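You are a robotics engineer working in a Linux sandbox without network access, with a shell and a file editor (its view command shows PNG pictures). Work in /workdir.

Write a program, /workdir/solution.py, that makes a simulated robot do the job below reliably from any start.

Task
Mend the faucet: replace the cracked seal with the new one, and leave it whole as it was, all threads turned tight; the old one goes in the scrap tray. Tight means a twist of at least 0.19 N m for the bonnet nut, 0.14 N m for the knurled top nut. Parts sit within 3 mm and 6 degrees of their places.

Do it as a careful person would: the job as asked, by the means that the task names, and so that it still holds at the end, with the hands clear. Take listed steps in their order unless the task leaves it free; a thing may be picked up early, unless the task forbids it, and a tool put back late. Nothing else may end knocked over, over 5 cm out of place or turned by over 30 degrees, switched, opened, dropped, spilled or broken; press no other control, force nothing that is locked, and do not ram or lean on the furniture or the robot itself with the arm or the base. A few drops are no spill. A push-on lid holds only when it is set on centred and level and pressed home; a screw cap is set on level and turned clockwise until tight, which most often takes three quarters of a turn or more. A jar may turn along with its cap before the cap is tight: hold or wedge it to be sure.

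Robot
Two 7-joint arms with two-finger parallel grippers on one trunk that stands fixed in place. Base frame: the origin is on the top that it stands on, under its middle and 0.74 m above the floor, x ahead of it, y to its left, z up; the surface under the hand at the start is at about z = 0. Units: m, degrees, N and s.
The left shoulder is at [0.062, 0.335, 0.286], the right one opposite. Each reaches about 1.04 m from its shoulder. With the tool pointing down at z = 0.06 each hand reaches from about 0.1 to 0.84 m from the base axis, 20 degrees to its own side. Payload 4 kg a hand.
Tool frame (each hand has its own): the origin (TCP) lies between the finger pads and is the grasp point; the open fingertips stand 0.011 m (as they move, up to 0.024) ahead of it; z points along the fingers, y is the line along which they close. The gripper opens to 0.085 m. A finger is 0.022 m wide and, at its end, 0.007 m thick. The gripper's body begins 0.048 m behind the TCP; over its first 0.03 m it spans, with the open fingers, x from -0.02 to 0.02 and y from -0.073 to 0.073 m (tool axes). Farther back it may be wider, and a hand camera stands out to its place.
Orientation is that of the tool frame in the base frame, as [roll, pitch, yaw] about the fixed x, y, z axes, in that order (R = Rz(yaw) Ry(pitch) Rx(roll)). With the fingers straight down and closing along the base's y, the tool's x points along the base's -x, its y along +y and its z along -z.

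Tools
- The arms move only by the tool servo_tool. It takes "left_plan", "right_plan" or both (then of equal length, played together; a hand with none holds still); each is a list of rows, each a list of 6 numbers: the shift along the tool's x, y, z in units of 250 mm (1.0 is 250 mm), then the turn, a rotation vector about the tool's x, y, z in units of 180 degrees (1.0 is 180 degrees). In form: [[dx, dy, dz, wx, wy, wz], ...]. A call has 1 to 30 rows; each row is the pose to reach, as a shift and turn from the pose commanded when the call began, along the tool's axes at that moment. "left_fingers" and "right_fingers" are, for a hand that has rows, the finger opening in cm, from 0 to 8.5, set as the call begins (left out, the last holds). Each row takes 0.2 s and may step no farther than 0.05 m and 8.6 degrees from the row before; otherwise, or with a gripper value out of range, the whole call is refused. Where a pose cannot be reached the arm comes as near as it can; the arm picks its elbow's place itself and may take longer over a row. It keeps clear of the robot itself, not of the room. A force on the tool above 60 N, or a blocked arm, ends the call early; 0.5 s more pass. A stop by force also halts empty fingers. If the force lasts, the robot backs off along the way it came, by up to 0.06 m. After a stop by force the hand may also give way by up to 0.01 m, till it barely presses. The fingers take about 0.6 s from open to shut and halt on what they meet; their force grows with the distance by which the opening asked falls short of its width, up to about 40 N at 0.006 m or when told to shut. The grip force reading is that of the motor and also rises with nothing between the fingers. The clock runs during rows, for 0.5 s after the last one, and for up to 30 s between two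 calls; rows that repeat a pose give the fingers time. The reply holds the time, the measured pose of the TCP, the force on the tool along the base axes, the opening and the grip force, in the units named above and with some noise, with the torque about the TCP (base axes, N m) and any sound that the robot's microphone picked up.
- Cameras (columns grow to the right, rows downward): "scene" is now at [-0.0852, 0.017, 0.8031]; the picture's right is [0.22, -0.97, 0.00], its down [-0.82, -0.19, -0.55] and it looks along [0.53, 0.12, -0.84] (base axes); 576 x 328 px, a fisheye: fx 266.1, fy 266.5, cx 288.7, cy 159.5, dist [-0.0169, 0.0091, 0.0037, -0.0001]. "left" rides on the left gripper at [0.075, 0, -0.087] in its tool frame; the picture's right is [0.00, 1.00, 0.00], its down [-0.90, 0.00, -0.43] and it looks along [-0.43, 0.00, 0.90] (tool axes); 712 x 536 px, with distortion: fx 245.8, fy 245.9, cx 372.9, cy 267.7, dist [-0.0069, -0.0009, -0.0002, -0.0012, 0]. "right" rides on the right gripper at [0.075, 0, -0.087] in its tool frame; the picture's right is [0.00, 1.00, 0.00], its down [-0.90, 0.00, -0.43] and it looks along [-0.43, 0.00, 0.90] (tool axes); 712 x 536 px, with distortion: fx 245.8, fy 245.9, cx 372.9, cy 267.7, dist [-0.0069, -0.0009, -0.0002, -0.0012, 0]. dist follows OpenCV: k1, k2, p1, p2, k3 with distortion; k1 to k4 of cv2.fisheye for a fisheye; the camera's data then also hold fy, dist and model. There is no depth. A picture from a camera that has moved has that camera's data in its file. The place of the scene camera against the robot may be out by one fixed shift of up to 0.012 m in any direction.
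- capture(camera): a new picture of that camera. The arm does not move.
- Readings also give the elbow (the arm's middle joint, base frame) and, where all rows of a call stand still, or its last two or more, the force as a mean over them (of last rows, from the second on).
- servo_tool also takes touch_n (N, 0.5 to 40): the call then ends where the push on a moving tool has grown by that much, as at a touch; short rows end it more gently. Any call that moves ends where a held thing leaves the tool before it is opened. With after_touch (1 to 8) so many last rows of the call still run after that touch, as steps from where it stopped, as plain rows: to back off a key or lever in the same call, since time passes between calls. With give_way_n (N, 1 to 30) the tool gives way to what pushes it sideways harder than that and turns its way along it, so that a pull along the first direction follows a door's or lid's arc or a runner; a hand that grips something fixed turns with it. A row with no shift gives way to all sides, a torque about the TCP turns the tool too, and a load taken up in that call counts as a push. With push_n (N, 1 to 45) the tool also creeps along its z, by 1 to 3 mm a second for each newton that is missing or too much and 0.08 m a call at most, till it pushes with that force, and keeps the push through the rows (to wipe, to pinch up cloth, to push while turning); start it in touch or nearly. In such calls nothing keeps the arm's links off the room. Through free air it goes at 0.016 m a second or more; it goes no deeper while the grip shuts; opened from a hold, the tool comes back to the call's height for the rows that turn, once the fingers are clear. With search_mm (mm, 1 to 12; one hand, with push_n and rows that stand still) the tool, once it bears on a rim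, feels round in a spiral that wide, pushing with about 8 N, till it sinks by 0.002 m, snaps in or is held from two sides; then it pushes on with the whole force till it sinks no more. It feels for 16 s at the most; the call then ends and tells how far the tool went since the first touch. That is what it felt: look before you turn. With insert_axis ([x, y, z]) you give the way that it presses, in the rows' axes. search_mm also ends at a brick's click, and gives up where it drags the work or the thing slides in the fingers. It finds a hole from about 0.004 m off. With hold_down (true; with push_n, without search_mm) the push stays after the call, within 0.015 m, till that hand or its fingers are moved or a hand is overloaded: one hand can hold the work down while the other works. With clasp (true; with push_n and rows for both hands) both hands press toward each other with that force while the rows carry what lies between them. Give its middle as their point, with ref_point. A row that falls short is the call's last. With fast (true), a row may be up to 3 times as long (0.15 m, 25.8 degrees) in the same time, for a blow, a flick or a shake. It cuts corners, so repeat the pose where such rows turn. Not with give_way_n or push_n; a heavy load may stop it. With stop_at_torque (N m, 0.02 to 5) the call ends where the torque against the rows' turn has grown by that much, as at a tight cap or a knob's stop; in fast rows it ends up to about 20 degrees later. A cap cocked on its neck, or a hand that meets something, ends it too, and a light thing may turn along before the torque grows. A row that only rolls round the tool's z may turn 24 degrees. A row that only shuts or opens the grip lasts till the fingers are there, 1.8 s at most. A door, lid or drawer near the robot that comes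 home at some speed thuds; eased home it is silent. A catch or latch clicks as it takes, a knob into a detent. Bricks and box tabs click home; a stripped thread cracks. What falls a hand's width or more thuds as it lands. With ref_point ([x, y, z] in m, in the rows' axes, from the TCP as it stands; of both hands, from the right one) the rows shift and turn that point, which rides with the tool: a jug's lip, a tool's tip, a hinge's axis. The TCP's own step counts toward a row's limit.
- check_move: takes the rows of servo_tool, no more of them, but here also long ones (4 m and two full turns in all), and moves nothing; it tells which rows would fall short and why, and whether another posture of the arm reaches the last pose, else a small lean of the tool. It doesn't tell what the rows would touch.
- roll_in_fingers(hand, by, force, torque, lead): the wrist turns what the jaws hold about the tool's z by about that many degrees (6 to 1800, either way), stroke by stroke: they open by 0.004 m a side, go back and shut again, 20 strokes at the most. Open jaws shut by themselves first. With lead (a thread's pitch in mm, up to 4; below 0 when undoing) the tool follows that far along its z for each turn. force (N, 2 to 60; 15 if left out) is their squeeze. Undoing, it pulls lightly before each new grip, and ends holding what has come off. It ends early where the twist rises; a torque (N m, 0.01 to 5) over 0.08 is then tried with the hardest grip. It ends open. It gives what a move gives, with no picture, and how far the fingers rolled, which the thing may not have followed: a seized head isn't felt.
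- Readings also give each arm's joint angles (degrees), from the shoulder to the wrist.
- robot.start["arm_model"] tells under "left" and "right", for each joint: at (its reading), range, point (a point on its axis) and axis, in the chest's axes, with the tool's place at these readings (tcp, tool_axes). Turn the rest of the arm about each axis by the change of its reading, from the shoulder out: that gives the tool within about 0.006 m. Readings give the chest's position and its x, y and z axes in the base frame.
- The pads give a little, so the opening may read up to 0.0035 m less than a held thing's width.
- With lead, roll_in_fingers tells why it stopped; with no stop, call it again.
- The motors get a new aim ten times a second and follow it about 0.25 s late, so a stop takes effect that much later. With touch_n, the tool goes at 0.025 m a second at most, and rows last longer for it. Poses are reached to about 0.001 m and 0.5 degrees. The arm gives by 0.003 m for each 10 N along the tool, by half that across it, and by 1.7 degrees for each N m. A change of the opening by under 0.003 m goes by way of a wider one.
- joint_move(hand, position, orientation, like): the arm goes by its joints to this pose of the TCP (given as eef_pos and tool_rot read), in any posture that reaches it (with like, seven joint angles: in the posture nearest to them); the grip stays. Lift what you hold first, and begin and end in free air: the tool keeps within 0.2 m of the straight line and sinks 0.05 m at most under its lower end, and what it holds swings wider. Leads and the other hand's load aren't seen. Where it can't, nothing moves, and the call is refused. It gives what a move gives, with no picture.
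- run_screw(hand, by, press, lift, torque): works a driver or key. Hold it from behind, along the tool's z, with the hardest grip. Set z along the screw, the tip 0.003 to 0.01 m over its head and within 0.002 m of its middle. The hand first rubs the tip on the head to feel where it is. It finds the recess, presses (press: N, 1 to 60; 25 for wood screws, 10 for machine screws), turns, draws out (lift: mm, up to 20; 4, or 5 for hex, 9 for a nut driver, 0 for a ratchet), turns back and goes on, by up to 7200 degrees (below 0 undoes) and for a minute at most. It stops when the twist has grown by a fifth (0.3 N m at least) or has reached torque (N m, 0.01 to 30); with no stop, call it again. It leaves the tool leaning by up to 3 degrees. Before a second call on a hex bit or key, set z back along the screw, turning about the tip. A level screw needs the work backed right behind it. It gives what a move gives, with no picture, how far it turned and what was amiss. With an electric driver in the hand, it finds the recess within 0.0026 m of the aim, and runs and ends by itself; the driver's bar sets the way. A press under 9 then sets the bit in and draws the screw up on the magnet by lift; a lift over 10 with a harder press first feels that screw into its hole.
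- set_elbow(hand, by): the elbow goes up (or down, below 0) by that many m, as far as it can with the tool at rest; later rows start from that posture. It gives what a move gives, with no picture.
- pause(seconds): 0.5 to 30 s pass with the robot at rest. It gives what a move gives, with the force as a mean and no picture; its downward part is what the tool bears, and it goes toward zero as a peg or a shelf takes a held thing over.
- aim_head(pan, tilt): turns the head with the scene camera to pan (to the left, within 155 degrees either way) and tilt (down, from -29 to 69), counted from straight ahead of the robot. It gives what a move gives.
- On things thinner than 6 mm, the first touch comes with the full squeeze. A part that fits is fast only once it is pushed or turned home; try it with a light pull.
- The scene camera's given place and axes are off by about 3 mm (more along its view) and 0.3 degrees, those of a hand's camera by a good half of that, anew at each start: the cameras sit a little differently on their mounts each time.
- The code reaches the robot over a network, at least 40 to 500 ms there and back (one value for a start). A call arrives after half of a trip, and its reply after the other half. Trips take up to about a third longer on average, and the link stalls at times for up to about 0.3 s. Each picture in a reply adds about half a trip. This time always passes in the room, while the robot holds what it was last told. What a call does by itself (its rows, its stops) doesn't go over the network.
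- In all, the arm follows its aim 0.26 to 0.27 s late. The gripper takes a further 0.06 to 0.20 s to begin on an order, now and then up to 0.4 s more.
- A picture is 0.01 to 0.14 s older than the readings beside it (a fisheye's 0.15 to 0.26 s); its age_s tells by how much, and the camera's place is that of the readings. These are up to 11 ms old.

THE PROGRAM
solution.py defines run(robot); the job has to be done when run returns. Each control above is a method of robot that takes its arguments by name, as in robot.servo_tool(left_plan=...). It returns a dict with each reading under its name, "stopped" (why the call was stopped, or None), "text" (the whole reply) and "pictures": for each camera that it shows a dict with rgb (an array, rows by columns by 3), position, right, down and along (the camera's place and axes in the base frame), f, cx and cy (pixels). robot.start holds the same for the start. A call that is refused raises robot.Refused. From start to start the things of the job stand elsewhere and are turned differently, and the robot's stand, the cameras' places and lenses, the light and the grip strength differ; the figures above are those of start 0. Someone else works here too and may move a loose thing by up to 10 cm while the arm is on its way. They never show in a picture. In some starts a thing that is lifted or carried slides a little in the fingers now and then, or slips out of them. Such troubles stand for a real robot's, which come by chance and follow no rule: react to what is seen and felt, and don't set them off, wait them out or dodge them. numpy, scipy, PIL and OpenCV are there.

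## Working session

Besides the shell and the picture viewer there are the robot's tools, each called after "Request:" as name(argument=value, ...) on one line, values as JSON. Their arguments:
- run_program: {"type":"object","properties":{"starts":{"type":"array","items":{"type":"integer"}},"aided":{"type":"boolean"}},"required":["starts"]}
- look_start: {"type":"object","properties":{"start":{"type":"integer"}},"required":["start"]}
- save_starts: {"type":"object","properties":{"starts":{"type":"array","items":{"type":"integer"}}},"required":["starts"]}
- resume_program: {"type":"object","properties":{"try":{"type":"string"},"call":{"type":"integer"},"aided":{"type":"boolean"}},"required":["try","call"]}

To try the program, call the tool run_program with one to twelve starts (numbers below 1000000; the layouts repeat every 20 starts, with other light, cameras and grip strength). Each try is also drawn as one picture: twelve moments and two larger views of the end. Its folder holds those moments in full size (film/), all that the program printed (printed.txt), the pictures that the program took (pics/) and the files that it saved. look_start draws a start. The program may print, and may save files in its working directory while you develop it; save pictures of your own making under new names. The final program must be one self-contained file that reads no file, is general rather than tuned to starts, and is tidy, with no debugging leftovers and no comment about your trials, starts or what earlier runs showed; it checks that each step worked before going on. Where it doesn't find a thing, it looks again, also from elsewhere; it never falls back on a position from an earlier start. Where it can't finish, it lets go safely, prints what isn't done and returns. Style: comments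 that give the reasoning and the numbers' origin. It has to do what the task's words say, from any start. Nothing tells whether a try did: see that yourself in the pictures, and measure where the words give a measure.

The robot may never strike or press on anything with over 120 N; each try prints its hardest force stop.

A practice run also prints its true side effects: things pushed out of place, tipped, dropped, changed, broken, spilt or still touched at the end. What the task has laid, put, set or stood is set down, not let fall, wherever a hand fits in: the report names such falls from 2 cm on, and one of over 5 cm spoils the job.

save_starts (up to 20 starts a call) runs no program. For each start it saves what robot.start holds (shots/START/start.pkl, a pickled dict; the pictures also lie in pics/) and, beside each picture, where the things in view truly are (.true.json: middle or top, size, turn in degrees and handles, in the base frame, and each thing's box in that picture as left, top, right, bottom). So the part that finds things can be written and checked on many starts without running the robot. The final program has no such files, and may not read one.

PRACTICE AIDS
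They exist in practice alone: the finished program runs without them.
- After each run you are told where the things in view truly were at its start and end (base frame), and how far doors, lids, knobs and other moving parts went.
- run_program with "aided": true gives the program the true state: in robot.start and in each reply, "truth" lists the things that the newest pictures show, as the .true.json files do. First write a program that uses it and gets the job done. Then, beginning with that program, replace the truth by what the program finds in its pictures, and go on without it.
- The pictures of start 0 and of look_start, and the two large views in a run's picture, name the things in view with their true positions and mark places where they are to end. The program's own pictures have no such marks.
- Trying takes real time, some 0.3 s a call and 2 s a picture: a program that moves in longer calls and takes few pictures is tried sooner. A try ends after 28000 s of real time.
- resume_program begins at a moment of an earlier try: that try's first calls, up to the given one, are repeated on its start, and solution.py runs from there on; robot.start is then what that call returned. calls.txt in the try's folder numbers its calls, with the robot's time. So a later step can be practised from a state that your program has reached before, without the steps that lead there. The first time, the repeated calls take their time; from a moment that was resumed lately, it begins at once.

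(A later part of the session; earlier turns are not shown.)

View /workdir/pics/a.png

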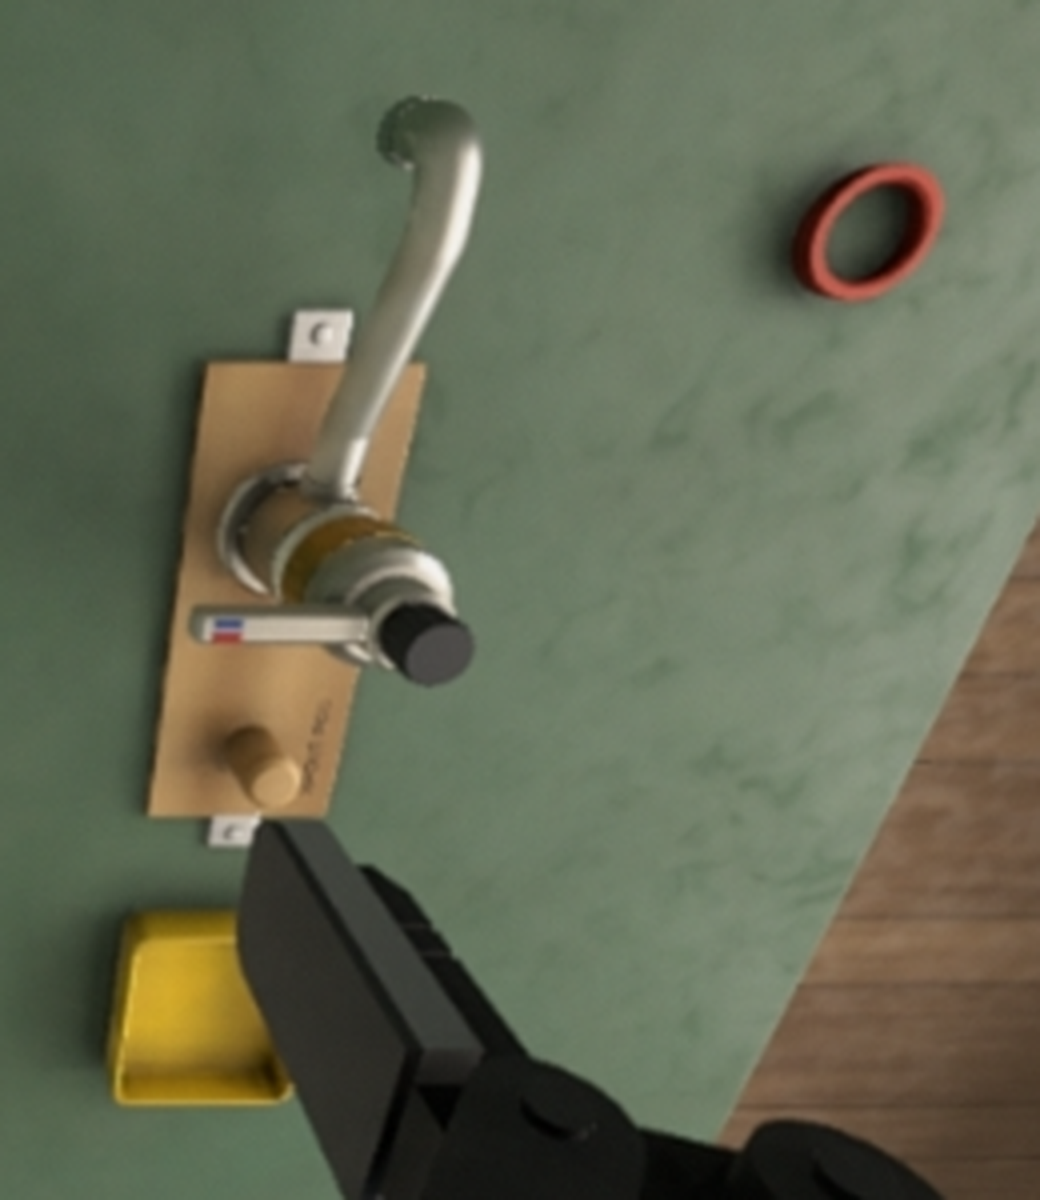

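```bash
mkdir -p /workdir/dev && cd /workdir/dev && cat > lib0.py <<'EOF'
import numpy as np, cv2, json, pickle
from scipy.spatial.transform import Rotation as Rot

def down(yaw, tilt=0.0):
    """tool pointing down; yaw 0: camera on the base's side of the TCP, looking ahead"""
    return Rot.from_euler('z', yaw, degrees=True).as_matrix() @ Rot.from_euler('y', -tilt, degrees=True).as_matrix() @ np.diag([-1., 1, -1])

class Arm:
    def __init__(s, robot, side, st):
        s.robot, s.side, s.st = robot, side, st
    @property
    def r(s): return s.st['r']
    @property
    def p(s): return np.array(s.r[s.side+'_eef_pos'], float)
    @property
    def R(s): return Rot.from_euler('xyz', s.r[s.side+'_tool_rot'], degrees=True).as_matrix()
    @property
    def F(s): return np.array(s.r[s.side+'_wrist_force'], float)
    @property
    def T(s): return np.array(s.r[s.side+'_torque'], float)
    @property
    def w(s): return s.r[s.side+'_width']
    def rows(s, p, R, step=0.04, astep=8.0, n=None):
        d = s.R.T @ (np.array(p) - s.p)
        w = Rot.from_matrix(s.R.T @ R).as_rotvec(degrees=True) if R is not None else np.zeros(3)
        n = n or max(1, int(np.ceil(max(np.linalg.norm(d)/step, np.linalg.norm(w)/astep))))
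        return [[*map(float, d*k/n/0.25), *map(float, w*k/n/180)] for k in range(1, n+1)]
    def servo(s, rows, fingers=None, **kw):
        a = {s.side+'_plan': rows}
        if fingers is not None: a[s.side+'_fingers'] = fingers
        s.st['r'] = s.robot.servo_tool(**a, **kw)
        return s.st['r']
    def move(s, p, R=None, fingers=None, step=0.04, astep=8.0, hold=0, **kw):
        while True:
            rows = s.rows(p, R, step, astep)
            last = len(rows) + hold <= 30
            r = s.servo(rows + [rows[-1]]*hold if last else rows[:26], fingers, **kw)
            if last or r['stopped']: break
        return r
    def grip(s, f, n=1, **kw):
        return s.servo([[0]*6]*n, f, **kw)
    def log(s, tag):
        r = s.r
        print(f"[{tag}] t={r['time_s']} p={r[s.side+'_eef_pos']} rot={r[s.side+'_tool_rot']} F={r[s.side+'_wrist_force']} T={r[s.side+'_torque']} w={s.w} g={r[s.side+'_grasp_force']} J={r[s.side+'_joint angles']} stop={r['stopped']}")
        extra = [l for l in r['text'].split('\n') if not l.startswith(('time_s','left_','right_','chest','head pan'))]
        if extra: print('      ', ' | '.join(extra))
    def cam_at(s, c, R):
        return np.array(c) - R @ np.array([0.075, 0, -0.087])

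def truth(r):
    t = r.get('truth')
    return t
EOF
cat > e1.py <<'EOF'
def run(robot):
    st = {'r': robot.start}
    L = Arm(robot, 'left', st); Rr = Arm(robot, 'right', st)
    print(robot.start.get('truth'))
    Rr.move([0.25,-0.3,0.42], down(0)); Rr.log('park')
    print(st['r'].keys(), st['r']['pictures'].keys())
    yaw = 19-90
    c0 = np.array([0.591,-0.294,0.133])
    u = np.array([np.cos(np.radians(19)), np.sin(np.radians(19)), 0]); v = np.array([-u[1], u[0], 0])
    n = v*0.81+np.array([0,0,0.58]); up = -v*0.58+np.array([0,0,0.81])
    R = down(yaw, 15)
    L.move([0.5,0.0,0.36], R); L.log('a')
    for a,b,d in ((0,0.0,0.30),(-0.12,0.02,0.2),(0,0.02,0.2),(0.12,0.02,0.2),(0.12,-0.06,0.2),(0,-0.06,0.2),(-0.12,-0.06,0.2)):
        c = c0+a*u+b*up+n*d
        L.move(L.cam_at(c,R),R); L.log('v')
        r=robot.capture(camera='left')
    print(r.keys()); print(r['text'])
    L.move([0.45,0.1,0.35], down(0))
    for yaw,tilt,p in ((0,0,[0.5,0.06,0.19]),(0,40,[0.46,0.06,0.17]),(-90,40,[0.5,0.12,0.12]),(-90,55,[0.5,0.13,0.05]),(-90,55,[0.6,0.13,0.05])):
        L.move(p, down(yaw,tilt)); L.log('f')
        robot.capture(camera='left')
EOF
cat lib0.py e1.py > ../solution.py
```

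```text
(no output)
```

Request:
run_program(starts=[0], aided=true)

```text
start 0: the program ran to its end; ended at 29 s after 27 calls; force stops 0; side effects: none; picture: runs/002_start0/film.png
truly, at the start (base frame, m): new seal middle [0.381, 0.265, 0.005], turned 137.0 degrees; swivel spout middle [0.431, 0.06, 0.055], turned -180.0 degrees; glide ring middle [0.499, 0.06, 0.059], turned -180.0 degrees; dome trim middle [0.5, 0.06, 0.094], turned -180.0 degrees; faucet lever middle [0.5, 0.03, 0.111], turned -180.0 degrees; bonnet nut middle [0.5, 0.06, 0.079], turned -180.0 degrees; knurled top nut middle [0.5, 0.06, 0.129], turned -180.0 degrees; cracked seal middle [0.5, 0.06, 0.014], turned -180.0 degrees; scrap tray top [0.77, 0.06, 0.004], turned -180.0 degrees; faucet leaflet middle [0.591, -0.294, 0.133], turned -161.0 degrees
truly, at the end (base frame, m): new seal middle [0.381, 0.265, 0.005], turned 137.0 degrees; swivel spout middle [0.431, 0.06, 0.055], turned -180.0 degrees; glide ring middle [0.499, 0.06, 0.059], turned -180.0 degrees; dome trim middle [0.5, 0.06, 0.094], turned -180.0 degrees; faucet lever middle [0.5, 0.03, 0.111], turned -180.0 degrees; bonnet nut middle [0.5, 0.06, 0.079], turned -180.0 degrees; knurled top nut middle [0.5, 0.06, 0.129], turned -180.0 degrees; cracked seal middle [0.5, 0.06, 0.014], turned -180.0 degrees; scrap tray top [0.77, 0.06, 0.004], turned -180.0 degrees; scrap tray middle [0.77, 0.06, 0.013], turned -180.0 degrees; faucet leaflet middle [0.591, -0.294, 0.133], turned -161.0 degrees
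row 1 (row 1: joint 7 at its end (1 is at the shoulder); short by 0.032 m and 0.0 degrees) | left joints allow a turn about the tool's z of: [0.0, -350.0]
[v] t=13.0 p=[0.5003, -0.2629, 0.1968] rot=[180.0, 15.0, 109.7] F=[-0.8, 0.1, -0.5] T=[-0.01, 0.01, 0.01] w=0.0852 g=0.0 J=[36.8, 77.7, -107.1, 37.3, 97.2, 95.1, 175.7] stop=None
       left hand out of reach, approached as far as the arm can: row 1 (row 1: joint 7 at its end (1 is at the shoulder); short by 0.029 m and 0.0 degrees) | left joints allow a turn about the tool's z of: [0.0, -350.0]
[v] t=14.4 p=[0.5326, -0.2236, 0.1615] rot=[-179.7, 15.4, 109.9] F=[-0.8, 0.7, 0.0] T=[0.0, -0.01, -0.02] w=0.0852 g=0.1 J=[28.9, 81.1, -106.3, 45.7, 96.0, 92.5, 175.2] stop=None
       left hand out of reach, approached as far as the arm can: row 2 (row 2: joint 7 at its end (1 is at the shoulder); short by 0.009 m and 0.0 degrees) | left joints allow a turn about the tool's z of: [0.0, -350.0]
[v] t=15.8 p=[0.4455, -0.2368, 0.1362] rot=[179.8, 15.2, 109.1] F=[0.9, 0.6, 0.9] T=[-0.01, 0.06, -0.01] w=0.0852 g=0.0 J=[29.1, 83.4, -105.1, 62.7, 96.7, 92.3, 159.4] stop=None
       left joints allow a turn about the tool's z of: [10.0, -340.0]
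dict_keys(['stopped', 'text', 'taken', 'truth', 'pictures'])
taken
[f] t=20.4 p=[0.4988, 0.0597, 0.188] rot=[179.7, -0.4, 180.0] F=[0.3, -0.2, 0.5] T=[-0.03, 0.01, 0.0] w=0.0852 g=0.1 J=[-3.3, 59.3, -81.2, 80.3, 58.0, 87.8, 106.1] stop=None
       left joints allow a turn about the tool's z of: [80.0, -360.0]
[f] t=22.5 p=[0.46, 0.0606, 0.17] rot=[-179.8, 40.3, 179.9] F=[0.1, 0.0, 0.6] T=[0.0, 0.02, -0.01] w=0.0852 g=0.0 J=[7.4, 45.0, -69.7, 122.9, 94.5, 74.0, 52.0] stop=None
       left joints allow a turn about the tool's z of: [120.0, -230.0]
[f] t=26.4 p=[0.5001, 0.1196, 0.1196] rot=[-179.7, 39.9, 90.1] F=[0.0, 0.0, 0.1] T=[0.0, 0.0, 0.0] w=0.0852 g=0.1 J=[-13.4, 41.0, -22.1, 106.0, 138.5, -40.7, 120.0] stop=None
       left joints allow a turn about the tool's z of: [80.0, -320.0]
[f] t=27.6 p=[0.4992, 0.1285, 0.0514] rot=[179.9, 55.0, 90.0] F=[-0.6, -1.2, 0.3] T=[-0.03, -0.01, 0.01] w=0.0852 g=0.0 J=[-30.3, 62.6, -36.1, 106.0, 137.6, -34.6, 137.8] stop=None
       left joints allow a turn about the tool's z of: [70.0, -330.0]
[f] t=29.1 p=[0.6005, 0.1325, 0.0492] rot=[-179.8, 54.8, 90.2] F=[1.4, -0.3, 0.2] T=[-0.05, -0.03, -0.03] w=0.0852 g=0.1 J=[-22.1, 65.9, -29.3, 84.1, 141.7, -48.5, 126.9] stop=None
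       left joints allow a turn about the tool's z of: [70.0, -320.0]
```

```bash
cd /workdir/runs/002_start0; ls -R . | head -60; cat calls.txt; head -c 5000 printed.txt
```

```text
.:
calls.txt
film
film.png
pics
printed.txt
solution.py

./film:
00_0s.png
01_0s.png
02_6s.png
03_6s.png
04_11s.png
05_11s.png
06_19s.png
07_19s.png
08_26s.png
09_26s.png
10_29s.png
11_29s.png

./pics:
000_left.json
000_left.png
000_right.json
000_right.png
000_scene.json
000_scene.png
005_left.json
005_left.png
007_left.json
007_left.png
009_left.json
009_left.png
012_left.json
012_left.png
014_left.json
014_left.png
016_left.json
016_left.png
018_left.json
018_left.png
022_left.json
022_left.png
024_left.json
024_left.png
027_left.json
027_left.png
029_left.json
029_left.png
031_left.json
031_left.png
1 2.4 s servo_tool
2 5.8 s servo_tool
3 7.8 s servo_tool
4 7.9 s capture
5 9.7 s servo_tool
6 9.9 s capture
7 10.8 s servo_tool
8 10.9 s capture
9 11.9 s servo_tool
10 12.1 s capture
11 13.0 s servo_tool
12 13.2 s capture
13 14.4 s servo_tool
14 14.5 s capture
15 15.8 s servo_tool
16 16.0 s capture
17 18.7 s servo_tool
18 20.4 s servo_tool
19 20.5 s capture
20 22.5 s servo_tool
21 22.6 s capture
22 26.4 s servo_tool
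23 26.5 s capture
24 27.6 s servo_tool
25 27.8 s capture
26 29.1 s servo_tool
27 29.3 s capture
[{'name': 'new seal', 'centre': [0.381, 0.265, 0.005], 'size': [0.048, 0.048, 0.01], 'yaw': 137.0, 'tilt': 0, 'foot_top_z': [0.0, 0.01]}, {'name': 'swivel spout', 'centre': [0.431, 0.06, 0.055], 'size': [0.185, 0.049, 0.073], 'yaw': -180.0, 'tilt': 1, 'foot_top_z': [0.017, 0.092]}, {'name': 'glide ring', 'centre': [0.499, 0.06, 0.059], 'size': [0.047, 0.047, 0.011], 'yaw': -180.0, 'tilt': 1, 'foot_top_z': [0.053, 0.065]}, {'name': 'dome trim', 'centre': [0.5, 0.06, 0.094], 'size': [0.048, 0.048, 0.017], 'yaw': -180.0, 'tilt': 0, 'foot_top_z': [0.086, 0.103]}, {'name': 'faucet lever', 'centre': [0.5, 0.03, 0.111], 'size': [0.023, 0.084, 0.017], 'yaw': -180.0, 'tilt': 1, 'foot_top_z': [0.102, 0.12]}, {'name': 'bonnet nut', 'centre': [0.5, 0.06, 0.079], 'size': [0.05, 0.05, 0.028], 'yaw': -180.0, 'tilt': 0, 'foot_top_z': [0.064, 0.093]}, {'name': 'knurled top nut', 'centre': [0.5, 0.06, 0.129], 'size': [0.024, 0.024, 0.017], 'yaw': -180.0, 'tilt': 0, 'foot_top_z': [0.12, 0.137]}, {'name': 'cracked seal', 'centre': [0.5, 0.06, 0.014], 'size': [0.048, 0.048, 0.01], 'yaw': -180.0, 'tilt': 1, 'foot_top_z': [0.009, 0.02]}, {'name': 'scrap tray', 'top': [0.77, 0.06, 0.004], 'size': [0.11, 0.09], 'yaw': -180.0}, {'name': 'faucet leaflet', 'centre': [0.591, -0.294, 0.133], 'size': [0.42, 0.193, 0.265], 'yaw': -161.0, 'tilt': 0, 'foot_top_z': [0.0, 0.265]}]
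[park] t=2.4 p=[0.2493, -0.3, 0.4201] rot=[179.9, 0.1, 180.0] F=[-1.6, -0.6, -0.4] T=[-0.01, 0.0, -0.02] w=0.0853 g=0.1 J=[-1.5, -16.7, -6.1, 99.1, -1.9, 97.4, 175.5] stop=None
       right joints allow a turn about the tool's z of: [360.0, 0.0]
dict_keys(['stopped', 'text', 'time_s', 'left_eef_pos', 'left_tool_rot', 'left_wrist_force', 'left_torque', 'left_width', 'left_grasp_force', 'left_joint angles', 'left_elbow', 'right_eef_pos', 'right_tool_rot', 'right_wrist_force', 'right_torque', 'right_width', 'right_grasp_force', 'right_joint angles', 'right_elbow', "right joints allow a turn about the tool's z of", 'chest position', 'chest axes', 'head pan, tilt', 'truth', 'pictures']) dict_keys([])
[a] t=5.8 p=[0.5005, -0.0003, 0.3604] rot=[-179.8, 15.2, 109.3] F=[-0.5, -0.3, 0.8] T=[0.01, 0.02, 0.01] w=0.0852 g=0.0 J=[-1.2, 57.1, -105.9, 66.4, 64.6, 100.2, 175.1] stop=None
       left joints allow a turn about the tool's z of: [0.0, -360.0]
[v] t=7.8 p=[0.5371, -0.1353, 0.2555] rot=[179.8, 14.9, 108.8] F=[0.0, -0.5, -0.8] T=[0.02, -0.03, -0.01] w=0.0852 g=0.0 J=[19.3, 73.9, -111.3, 53.7, 90.4, 101.6, 175.5] stop=None
       left hand out of reach, approached as far as the arm can: row 5 (row 5: joint 7 at its end (1 is at the shoulder); short by 0.024 m and 0.0 degrees) | left joints allow a turn about the tool's z of: [0.0, -350.0]
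[v] t=9.7 p=[0.4606, -0.2795, 0.2004] rot=[179.9, 14.9, 109.3] F=[0.7, 0.2, 0.4] T=[-0.04, 0.03, -0.02] w=0.0852 g=0.0 J=[38.7, 77.0, -105.4, 40.9, 95.6, 95.2, 170.4] stop=None
       left joints allow a turn about the tool's z of: [0.0, -340.0]
[v] t=10.8 p=[0.4923, -0.2684, 0.1993] rot=[-179.9, 15.0, 109.2] F=[0.1, 1.3, -0.6] T=[0.02, 0.0, 0.05] w=0.0852 g=0.1 J=[37.6, 77.3, -106.7, 36.9, 96.8, 95.2, 175.7] stop=None
       left hand out of reach, approached as far as the arm can: row 1 (row 1: joint 7 at its end (1 is at the shoulder); short by 0.005 m and 0.0 degrees) | left joints allow a turn about the tool's z of: [0.0, -350.0]
[v] t=11.9 p=[0.4952, -0.2665, 0.1999] rot=[179.9, 15.1, 109.7] F=[-0.2, 0.4, -1.3] T=[0.03, 0.01, -0.01] w=0.0852 g=0.1 J=[37.1, 76.7, -104.5, 37.1, 94.8, 94.3, 175.2] stop=None
       left hand out of reach, approached as far as the arm can: row 1 (row 1: joint 7 at its end (1 is at the shoulder); short by 0.032 m and 0.0 degrees) | left joints allow a turn about the tool's z of: [0.0, -350.0]
[v] t=13.0 p=[0.5003, -0.2629, 0.1968] rot=[180.0, 15.0, 109.7] F=[-0.8, 0.1, -0.5] T=[-0.01, 0.01, 0.01] w=0.0852 g=0.0 J=[36.8, 77.7, -107.1, 37.3, 97.2, 95.1, 175.7] stop=None
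       left hand out of reach, approached as far as the arm can: row 1 (row 1: joint 7 at its end (1 is at the shoulder); short by 0.029 m and 0.0 degrees) | left joints allow a turn about the tool's z of: [0.0, -350.0]
[v] t=14.4 p=[0.5326, -0.2236, 0.1615] rot=[-179.7, 15.4, 109.9] F=[-0.8, 0.7, 0.0] T=[0.0, -0.01, -0.02] w=0.0852 g=0.1 J=[28.9, 81.1, -106.3, 45.7, 96.0, 92.5, 175.2] stop=None
       left hand out of reach, approached as far as the arm can: row 2 (row 2: joint 7 at its end (1 is at the shoulder); short by 0.009 m and 0.0 degrees) | left joints allow a turn about the tool's z of: [0.0, -350.0]
[v] t=15.8 p=[0.4455, -0.2368, 0.1362] rot=[179.8, 15.2, 109.1] F=[0.9, 0.6, 0.9] T=[-0.01, 0.06, -0.01] w=0.0852 g=0.0 J=[29.1, 83.4, -105.1, 62.7, 96.7, 92.3, 159.4] stop=None
       left joints allow a turn about the tool's z of: [10.0, -340.0]
dict_keys(['stopped', 'text', 'taken', 'truth', 'pictures'])
taken
[f] t=20.4 p=[0.4988, 0.0597, 0.188] rot=[179.7, -0.4, 180.0] F=[0.3, -0.2, 0.5] T=[-0.03, 0.01, 0.0] w=0.0852 g=0.1 J=[-3.3
```

View /workdir/runs/002_start0/pics/005_left.png

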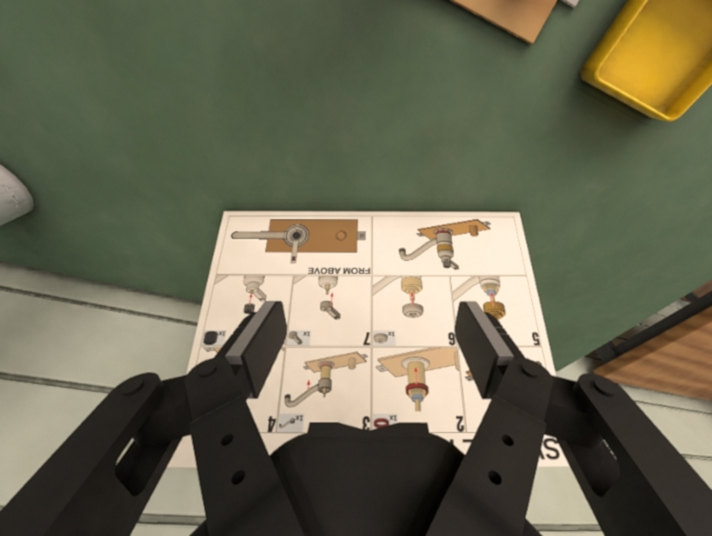

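View /workdir/runs/002_start0/pics/009_left.png

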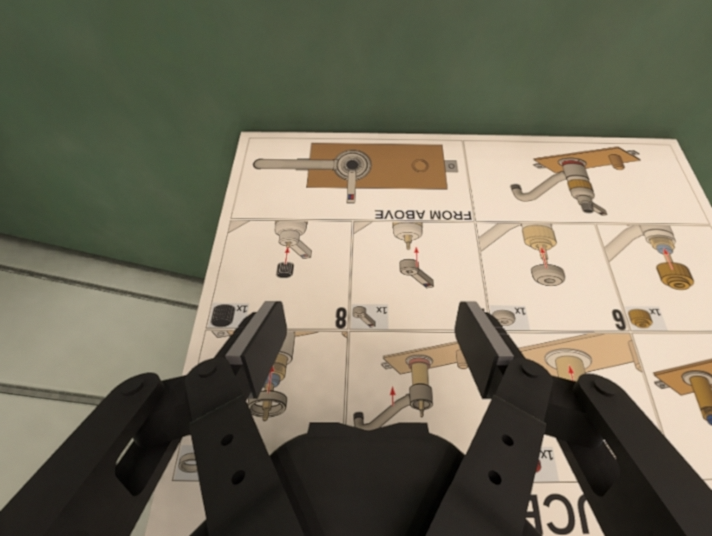

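View /workdir/runs/002_start0/pics/029_left.png

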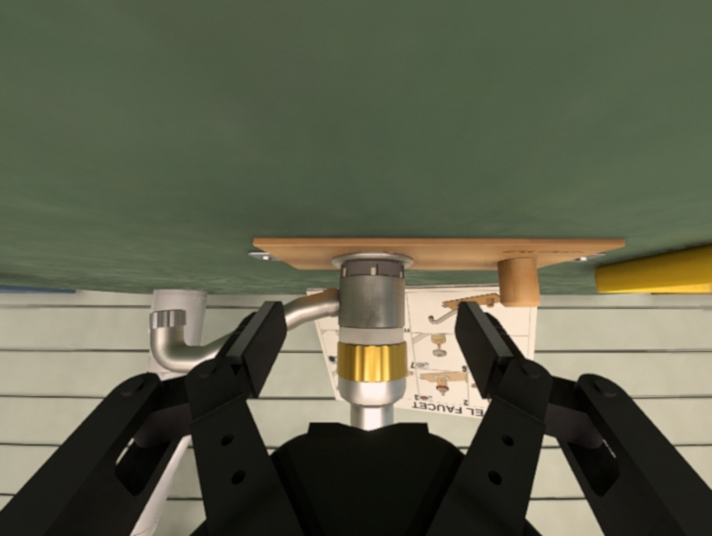

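```bash
cd /workdir; python3 -c "
from PIL import Image
P='runs/002_start0/pics/'
a=Image.open(P+'009_left.png').crop((200,130,712,460)).rotate(180).resize((1536,990),Image.LANCZOS); a.save('pics/a.png')
b=Image.open(P+'029_left.png').crop((130,220,640,440)).rotate(180).resize((1785,770),Image.LANCZOS); b.save('pics/b.png')
im=Image.new('RGB',(1424,1072))
for k,n in enumerate(('022','024','027','016')):
    im.paste(Image.open(P+n+'_left.png').rotate(180),((k%2)*712,(k//2)*536))
im.save('pics/c.png')
"
```

```text
(no output)
```

View /workdir/pics/a.png

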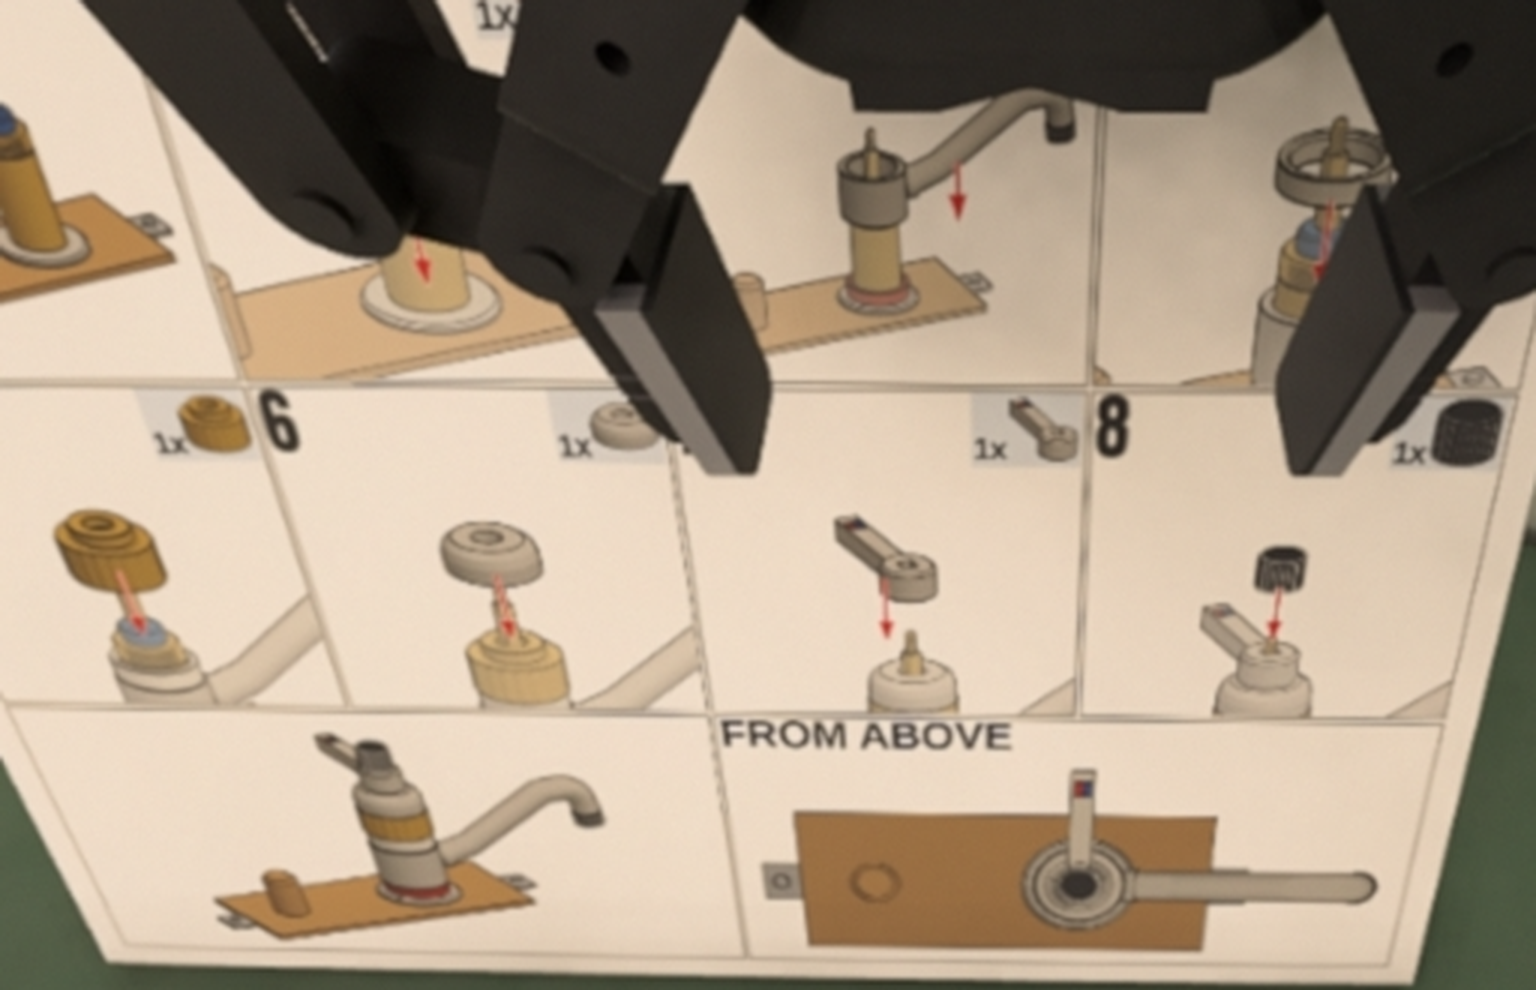

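View /workdir/pics/b.png

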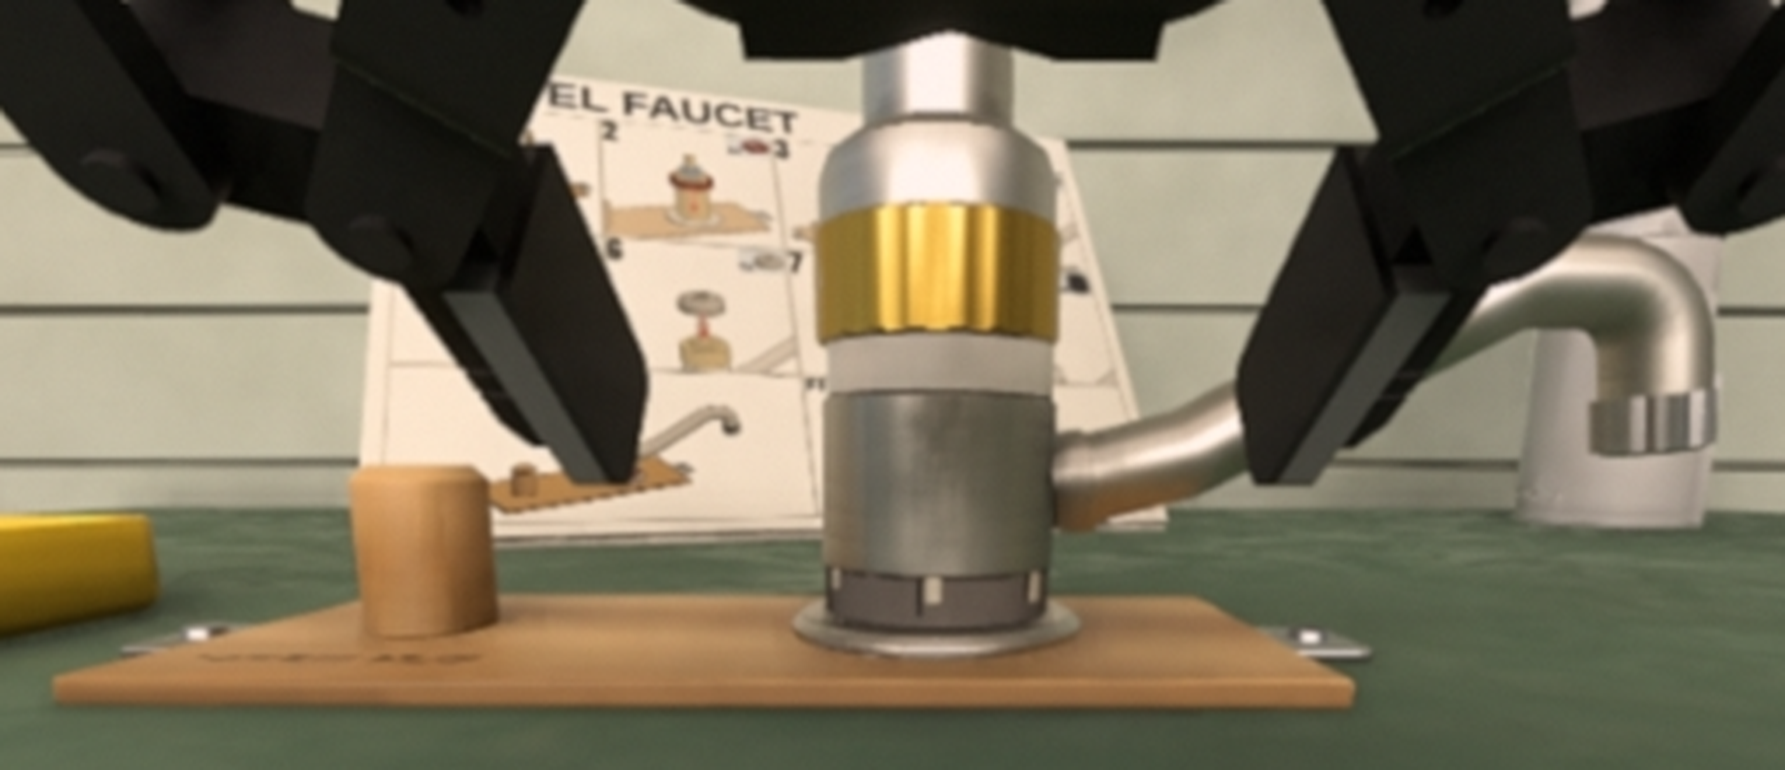

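View /workdir/pics/c.png

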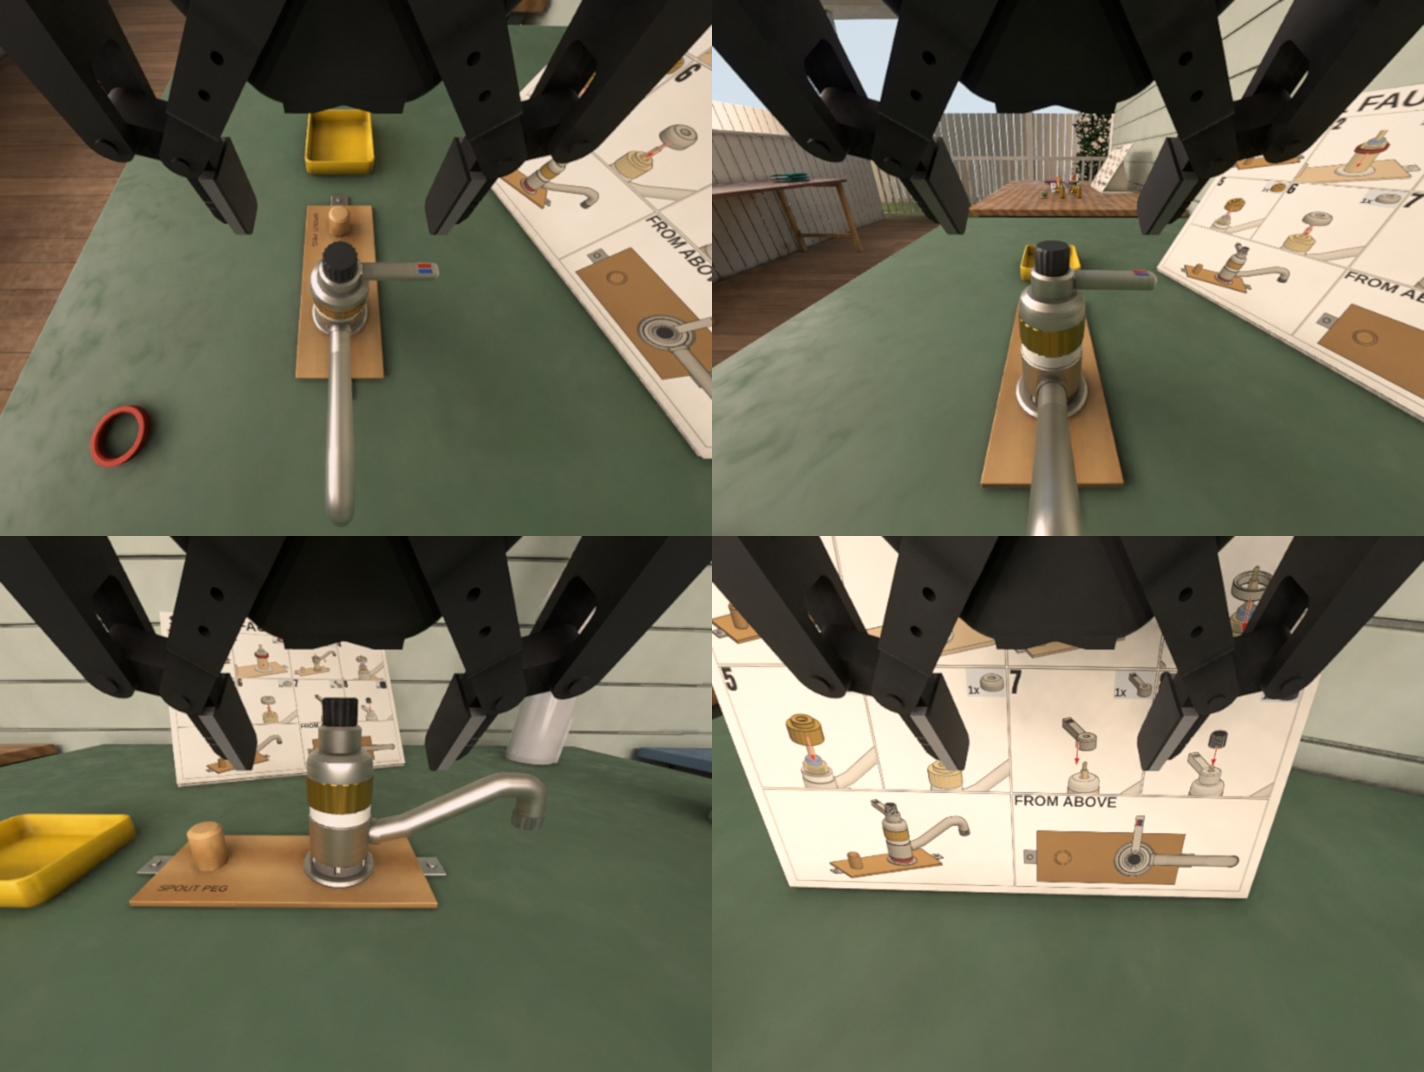

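```bash
cd /workdir/dev && cat >> lib0.py <<'EOF'

def look(robot, cam, names=None):
    r = robot.capture(camera=cam)
    for t in r.get('truth') or []:
        if 'centre' in t and (names is None or any(n in t['name'] for n in names)):
            print('      T', t['name'], t['centre'], 'yaw', t['yaw'], 'tilt', t['tilt'], t['foot_top_z'])
    return r
EOF
cat > e2.py <<'EOF'
def run(robot):
    st = {'r': robot.start}
    L = Arm(robot, 'left', st); Rr = Arm(robot, 'right', st)
    Rr.move([0.25,-0.3,0.42], down(0))
    R = down(0)
    L.move([0.5,0.22,0.05], R); L.log('a')
    for f in (8.5, 6.0, 4.8, 2.4, 0.0):
        L.move([0.5,0.22,0.032], R, fingers=f, hold=4); L.log('pre')
        L.move([0.5,0.22,0.0], R, touch_n=3, step=0.002); L.log(f'touch {f}')
    L.move([0.5,0.22,0.2], R, fingers=4.0)
    L.move([0.5,0.06,0.2], R)
    L.move([0.5,0.06,0.147], R, hold=1); L.log('at nut')
    L.move([0.5,0.06,0.147], R, hold=1); L.log('at nut')
    look(robot,'left',['nut'])
    L.grip(0, 4); L.log('shut')
    L.grip(4.0, 2); L.log('open')
    L.move([0.5,0.0615,0.147], R, hold=1); L.log('off y 1.5')
    L.grip(0, 4); L.log('shut')
    L.grip(4.0, 2); L.log('open')
    L.move([0.5,0.06,0.147], R, hold=1); L.log('at nut')
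    for k in range(4):
        st['r'] = robot.roll_in_fingers(hand='left', by=-360, lead=-2.0, force=30); L.log('roll')
        look(robot,'left',['nut','lever'])
        if L.r['stopped']: break
EOF
cat lib0.py e2.py > ../solution.py
```

```text
(no output)
```

Request:
run_program(starts=[0], aided=true)

```text
start 0: the program ran to its end; ended at 204 s after 31 calls; force stops 0; side effects: none; picture: runs/003_start0/film.png
truly, at the start (base frame, m): new seal middle [0.381, 0.265, 0.005], turned 137.0 degrees; swivel spout middle [0.431, 0.06, 0.055], turned -180.0 degrees; glide ring middle [0.499, 0.06, 0.059], turned -180.0 degrees; dome trim middle [0.5, 0.06, 0.094], turned -180.0 degrees; faucet lever middle [0.5, 0.03, 0.111], turned -180.0 degrees; bonnet nut middle [0.5, 0.06, 0.079], turned -180.0 degrees; knurled top nut middle [0.5, 0.06, 0.129], turned -180.0 degrees; cracked seal middle [0.5, 0.06, 0.014], turned -180.0 degrees; scrap tray top [0.77, 0.06, 0.004], turned -180.0 degrees; faucet leaflet middle [0.591, -0.294, 0.133], turned -161.0 degrees
truly, at the end (base frame, m): new seal middle [0.381, 0.265, 0.005], turned 137.0 degrees; swivel spout middle [0.431, 0.06, 0.055], turned -180.0 degrees; glide ring middle [0.499, 0.06, 0.059], turned -180.0 degrees; dome trim middle [0.5, 0.06, 0.094], turned -180.0 degrees; faucet lever middle [0.5, 0.03, 0.111], turned -180.0 degrees; bonnet nut middle [0.5, 0.06, 0.079], turned -180.0 degrees; knurled top nut middle [0.5, 0.06, 0.133], turned -178.0 degrees; cracked seal middle [0.5, 0.06, 0.014], turned -180.0 degrees; scrap tray middle [0.77, 0.06, 0.013], turned -180.0 degrees; faucet leaflet middle [0.591, -0.294, 0.133], turned -161.0 degrees
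.0]
[shut] t=37.1 p=[0.4998, 0.0601, 0.1467] rot=[180.0, 0.0, 179.9] F=[-0.3, -2.5, 0.8] T=[0.04, 0.0, 0.07] w=0.0243 g=39.9 J=[21.8, 37.8, -16.0, 85.4, 11.5, 58.5, 139.4] stop=None
       left joints allow a turn about the tool's z of: [70.0, -360.0]
[open] t=38.4 p=[0.5, 0.0618, 0.1475] rot=[180.0, 0.0, 179.9] F=[-0.5, -0.1, -0.1] T=[0.01, 0.01, 0.02] w=0.04 g=0.1 J=[21.6, 37.6, -16.1, 85.5, 11.5, 58.5, 139.5] stop=None
       left joints allow a turn about the tool's z of: [70.0, -360.0]
[at nut] t=39.5 p=[0.5003, 0.0597, 0.1463] rot=[179.9, 0.0, 179.9] F=[-0.1, -0.2, -0.3] T=[-0.01, -0.02, 0.01] w=0.04 g=0.1 J=[21.8, 37.9, -16.0, 85.2, 11.5, 58.5, 139.4] stop=None
       left joints allow a turn about the tool's z of: [70.0, -360.0]
[roll] t=76.1 p=[0.5001, 0.0602, 0.1485] rot=[-179.8, 0.0, -0.8] F=[0.1, -0.4, -0.6] T=[0.0, 0.0, 0.01] w=0.036 g=0.1 J=[43.4, 37.1, 19.8, 86.1, -13.5, 59.3, -19.6] stop=None
       fingers rolled: -360.0 | strokes: 4
      T faucet lever [0.5, 0.03, 0.111] yaw -180.0 tilt 1 [0.102, 0.12]
      T bonnet nut [0.5, 0.06, 0.079] yaw -180.0 tilt 0 [0.064, 0.093]
      T knurled top nut [0.5, 0.06, 0.13] yaw -180.0 tilt 0 [0.121, 0.138]
[roll] t=117.9 p=[0.5001, 0.0596, 0.1509] rot=[-179.3, -0.3, -0.6] F=[-0.8, 0.7, 0.2] T=[-0.01, 0.02, -0.02] w=0.036 g=0.1 J=[38.8, 36.4, 11.4, 85.6, -6.9, 58.9, -25.3] stop=None
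       fingers rolled: -360.0 | strokes: 4
      T faucet lever [0.5, 0.03, 0.111] yaw -180.0 tilt 1 [0.102, 0.12]
      T bonnet nut [0.5, 0.06, 0.079] yaw -180.0 tilt 0 [0.064, 0.093]
      T knurled top nut [0.5, 0.06, 0.131] yaw -180.0 tilt 0 [0.122, 0.139]
[roll] t=159.9 p=[0.5002, 0.0597, 0.1529] rot=[-178.5, -0.6, -0.3] F=[0.5, 0.4, -0.5] T=[-0.01, 0.03, 0.0] w=0.037 g=0.1 J=[38.4, 36.3, 10.0, 85.1, -5.0, 59.3, -27.4] stop=None
       fingers rolled: -360.0 | strokes: 4
      T faucet lever [0.5, 0.03, 0.111] yaw -180.0 tilt 1 [0.102, 0.12]
      T bonnet nut [0.5, 0.06, 0.079] yaw -180.0 tilt 0 [0.064, 0.093]
      T knurled top nut [0.5, 0.06, 0.132] yaw -179.0 tilt 0 [0.123, 0.14]
[roll] t=203.3 p=[0.4994, 0.0597, 0.1551] rot=[-178.4, -0.3, -0.6] F=[0.2, 0.8, 0.4] T=[0.0, 0.01, -0.01] w=0.037 g=0.1 J=[40.1, 36.4, 12.9, 84.9, -7.0, 60.1, -25.6] stop=None
       fingers rolled: -360.0 | strokes: 4
      T faucet lever [0.5, 0.03, 0.111] yaw -180.0 tilt 1 [0.102, 0.12]
      T bonnet nut [0.5, 0.06, 0.079] yaw -180.0 tilt 0 [0.064, 0.093]
      T knurled top nut [0.5, 0.06, 0.133] yaw -178.0 tilt 0 [0.124, 0.141]
```

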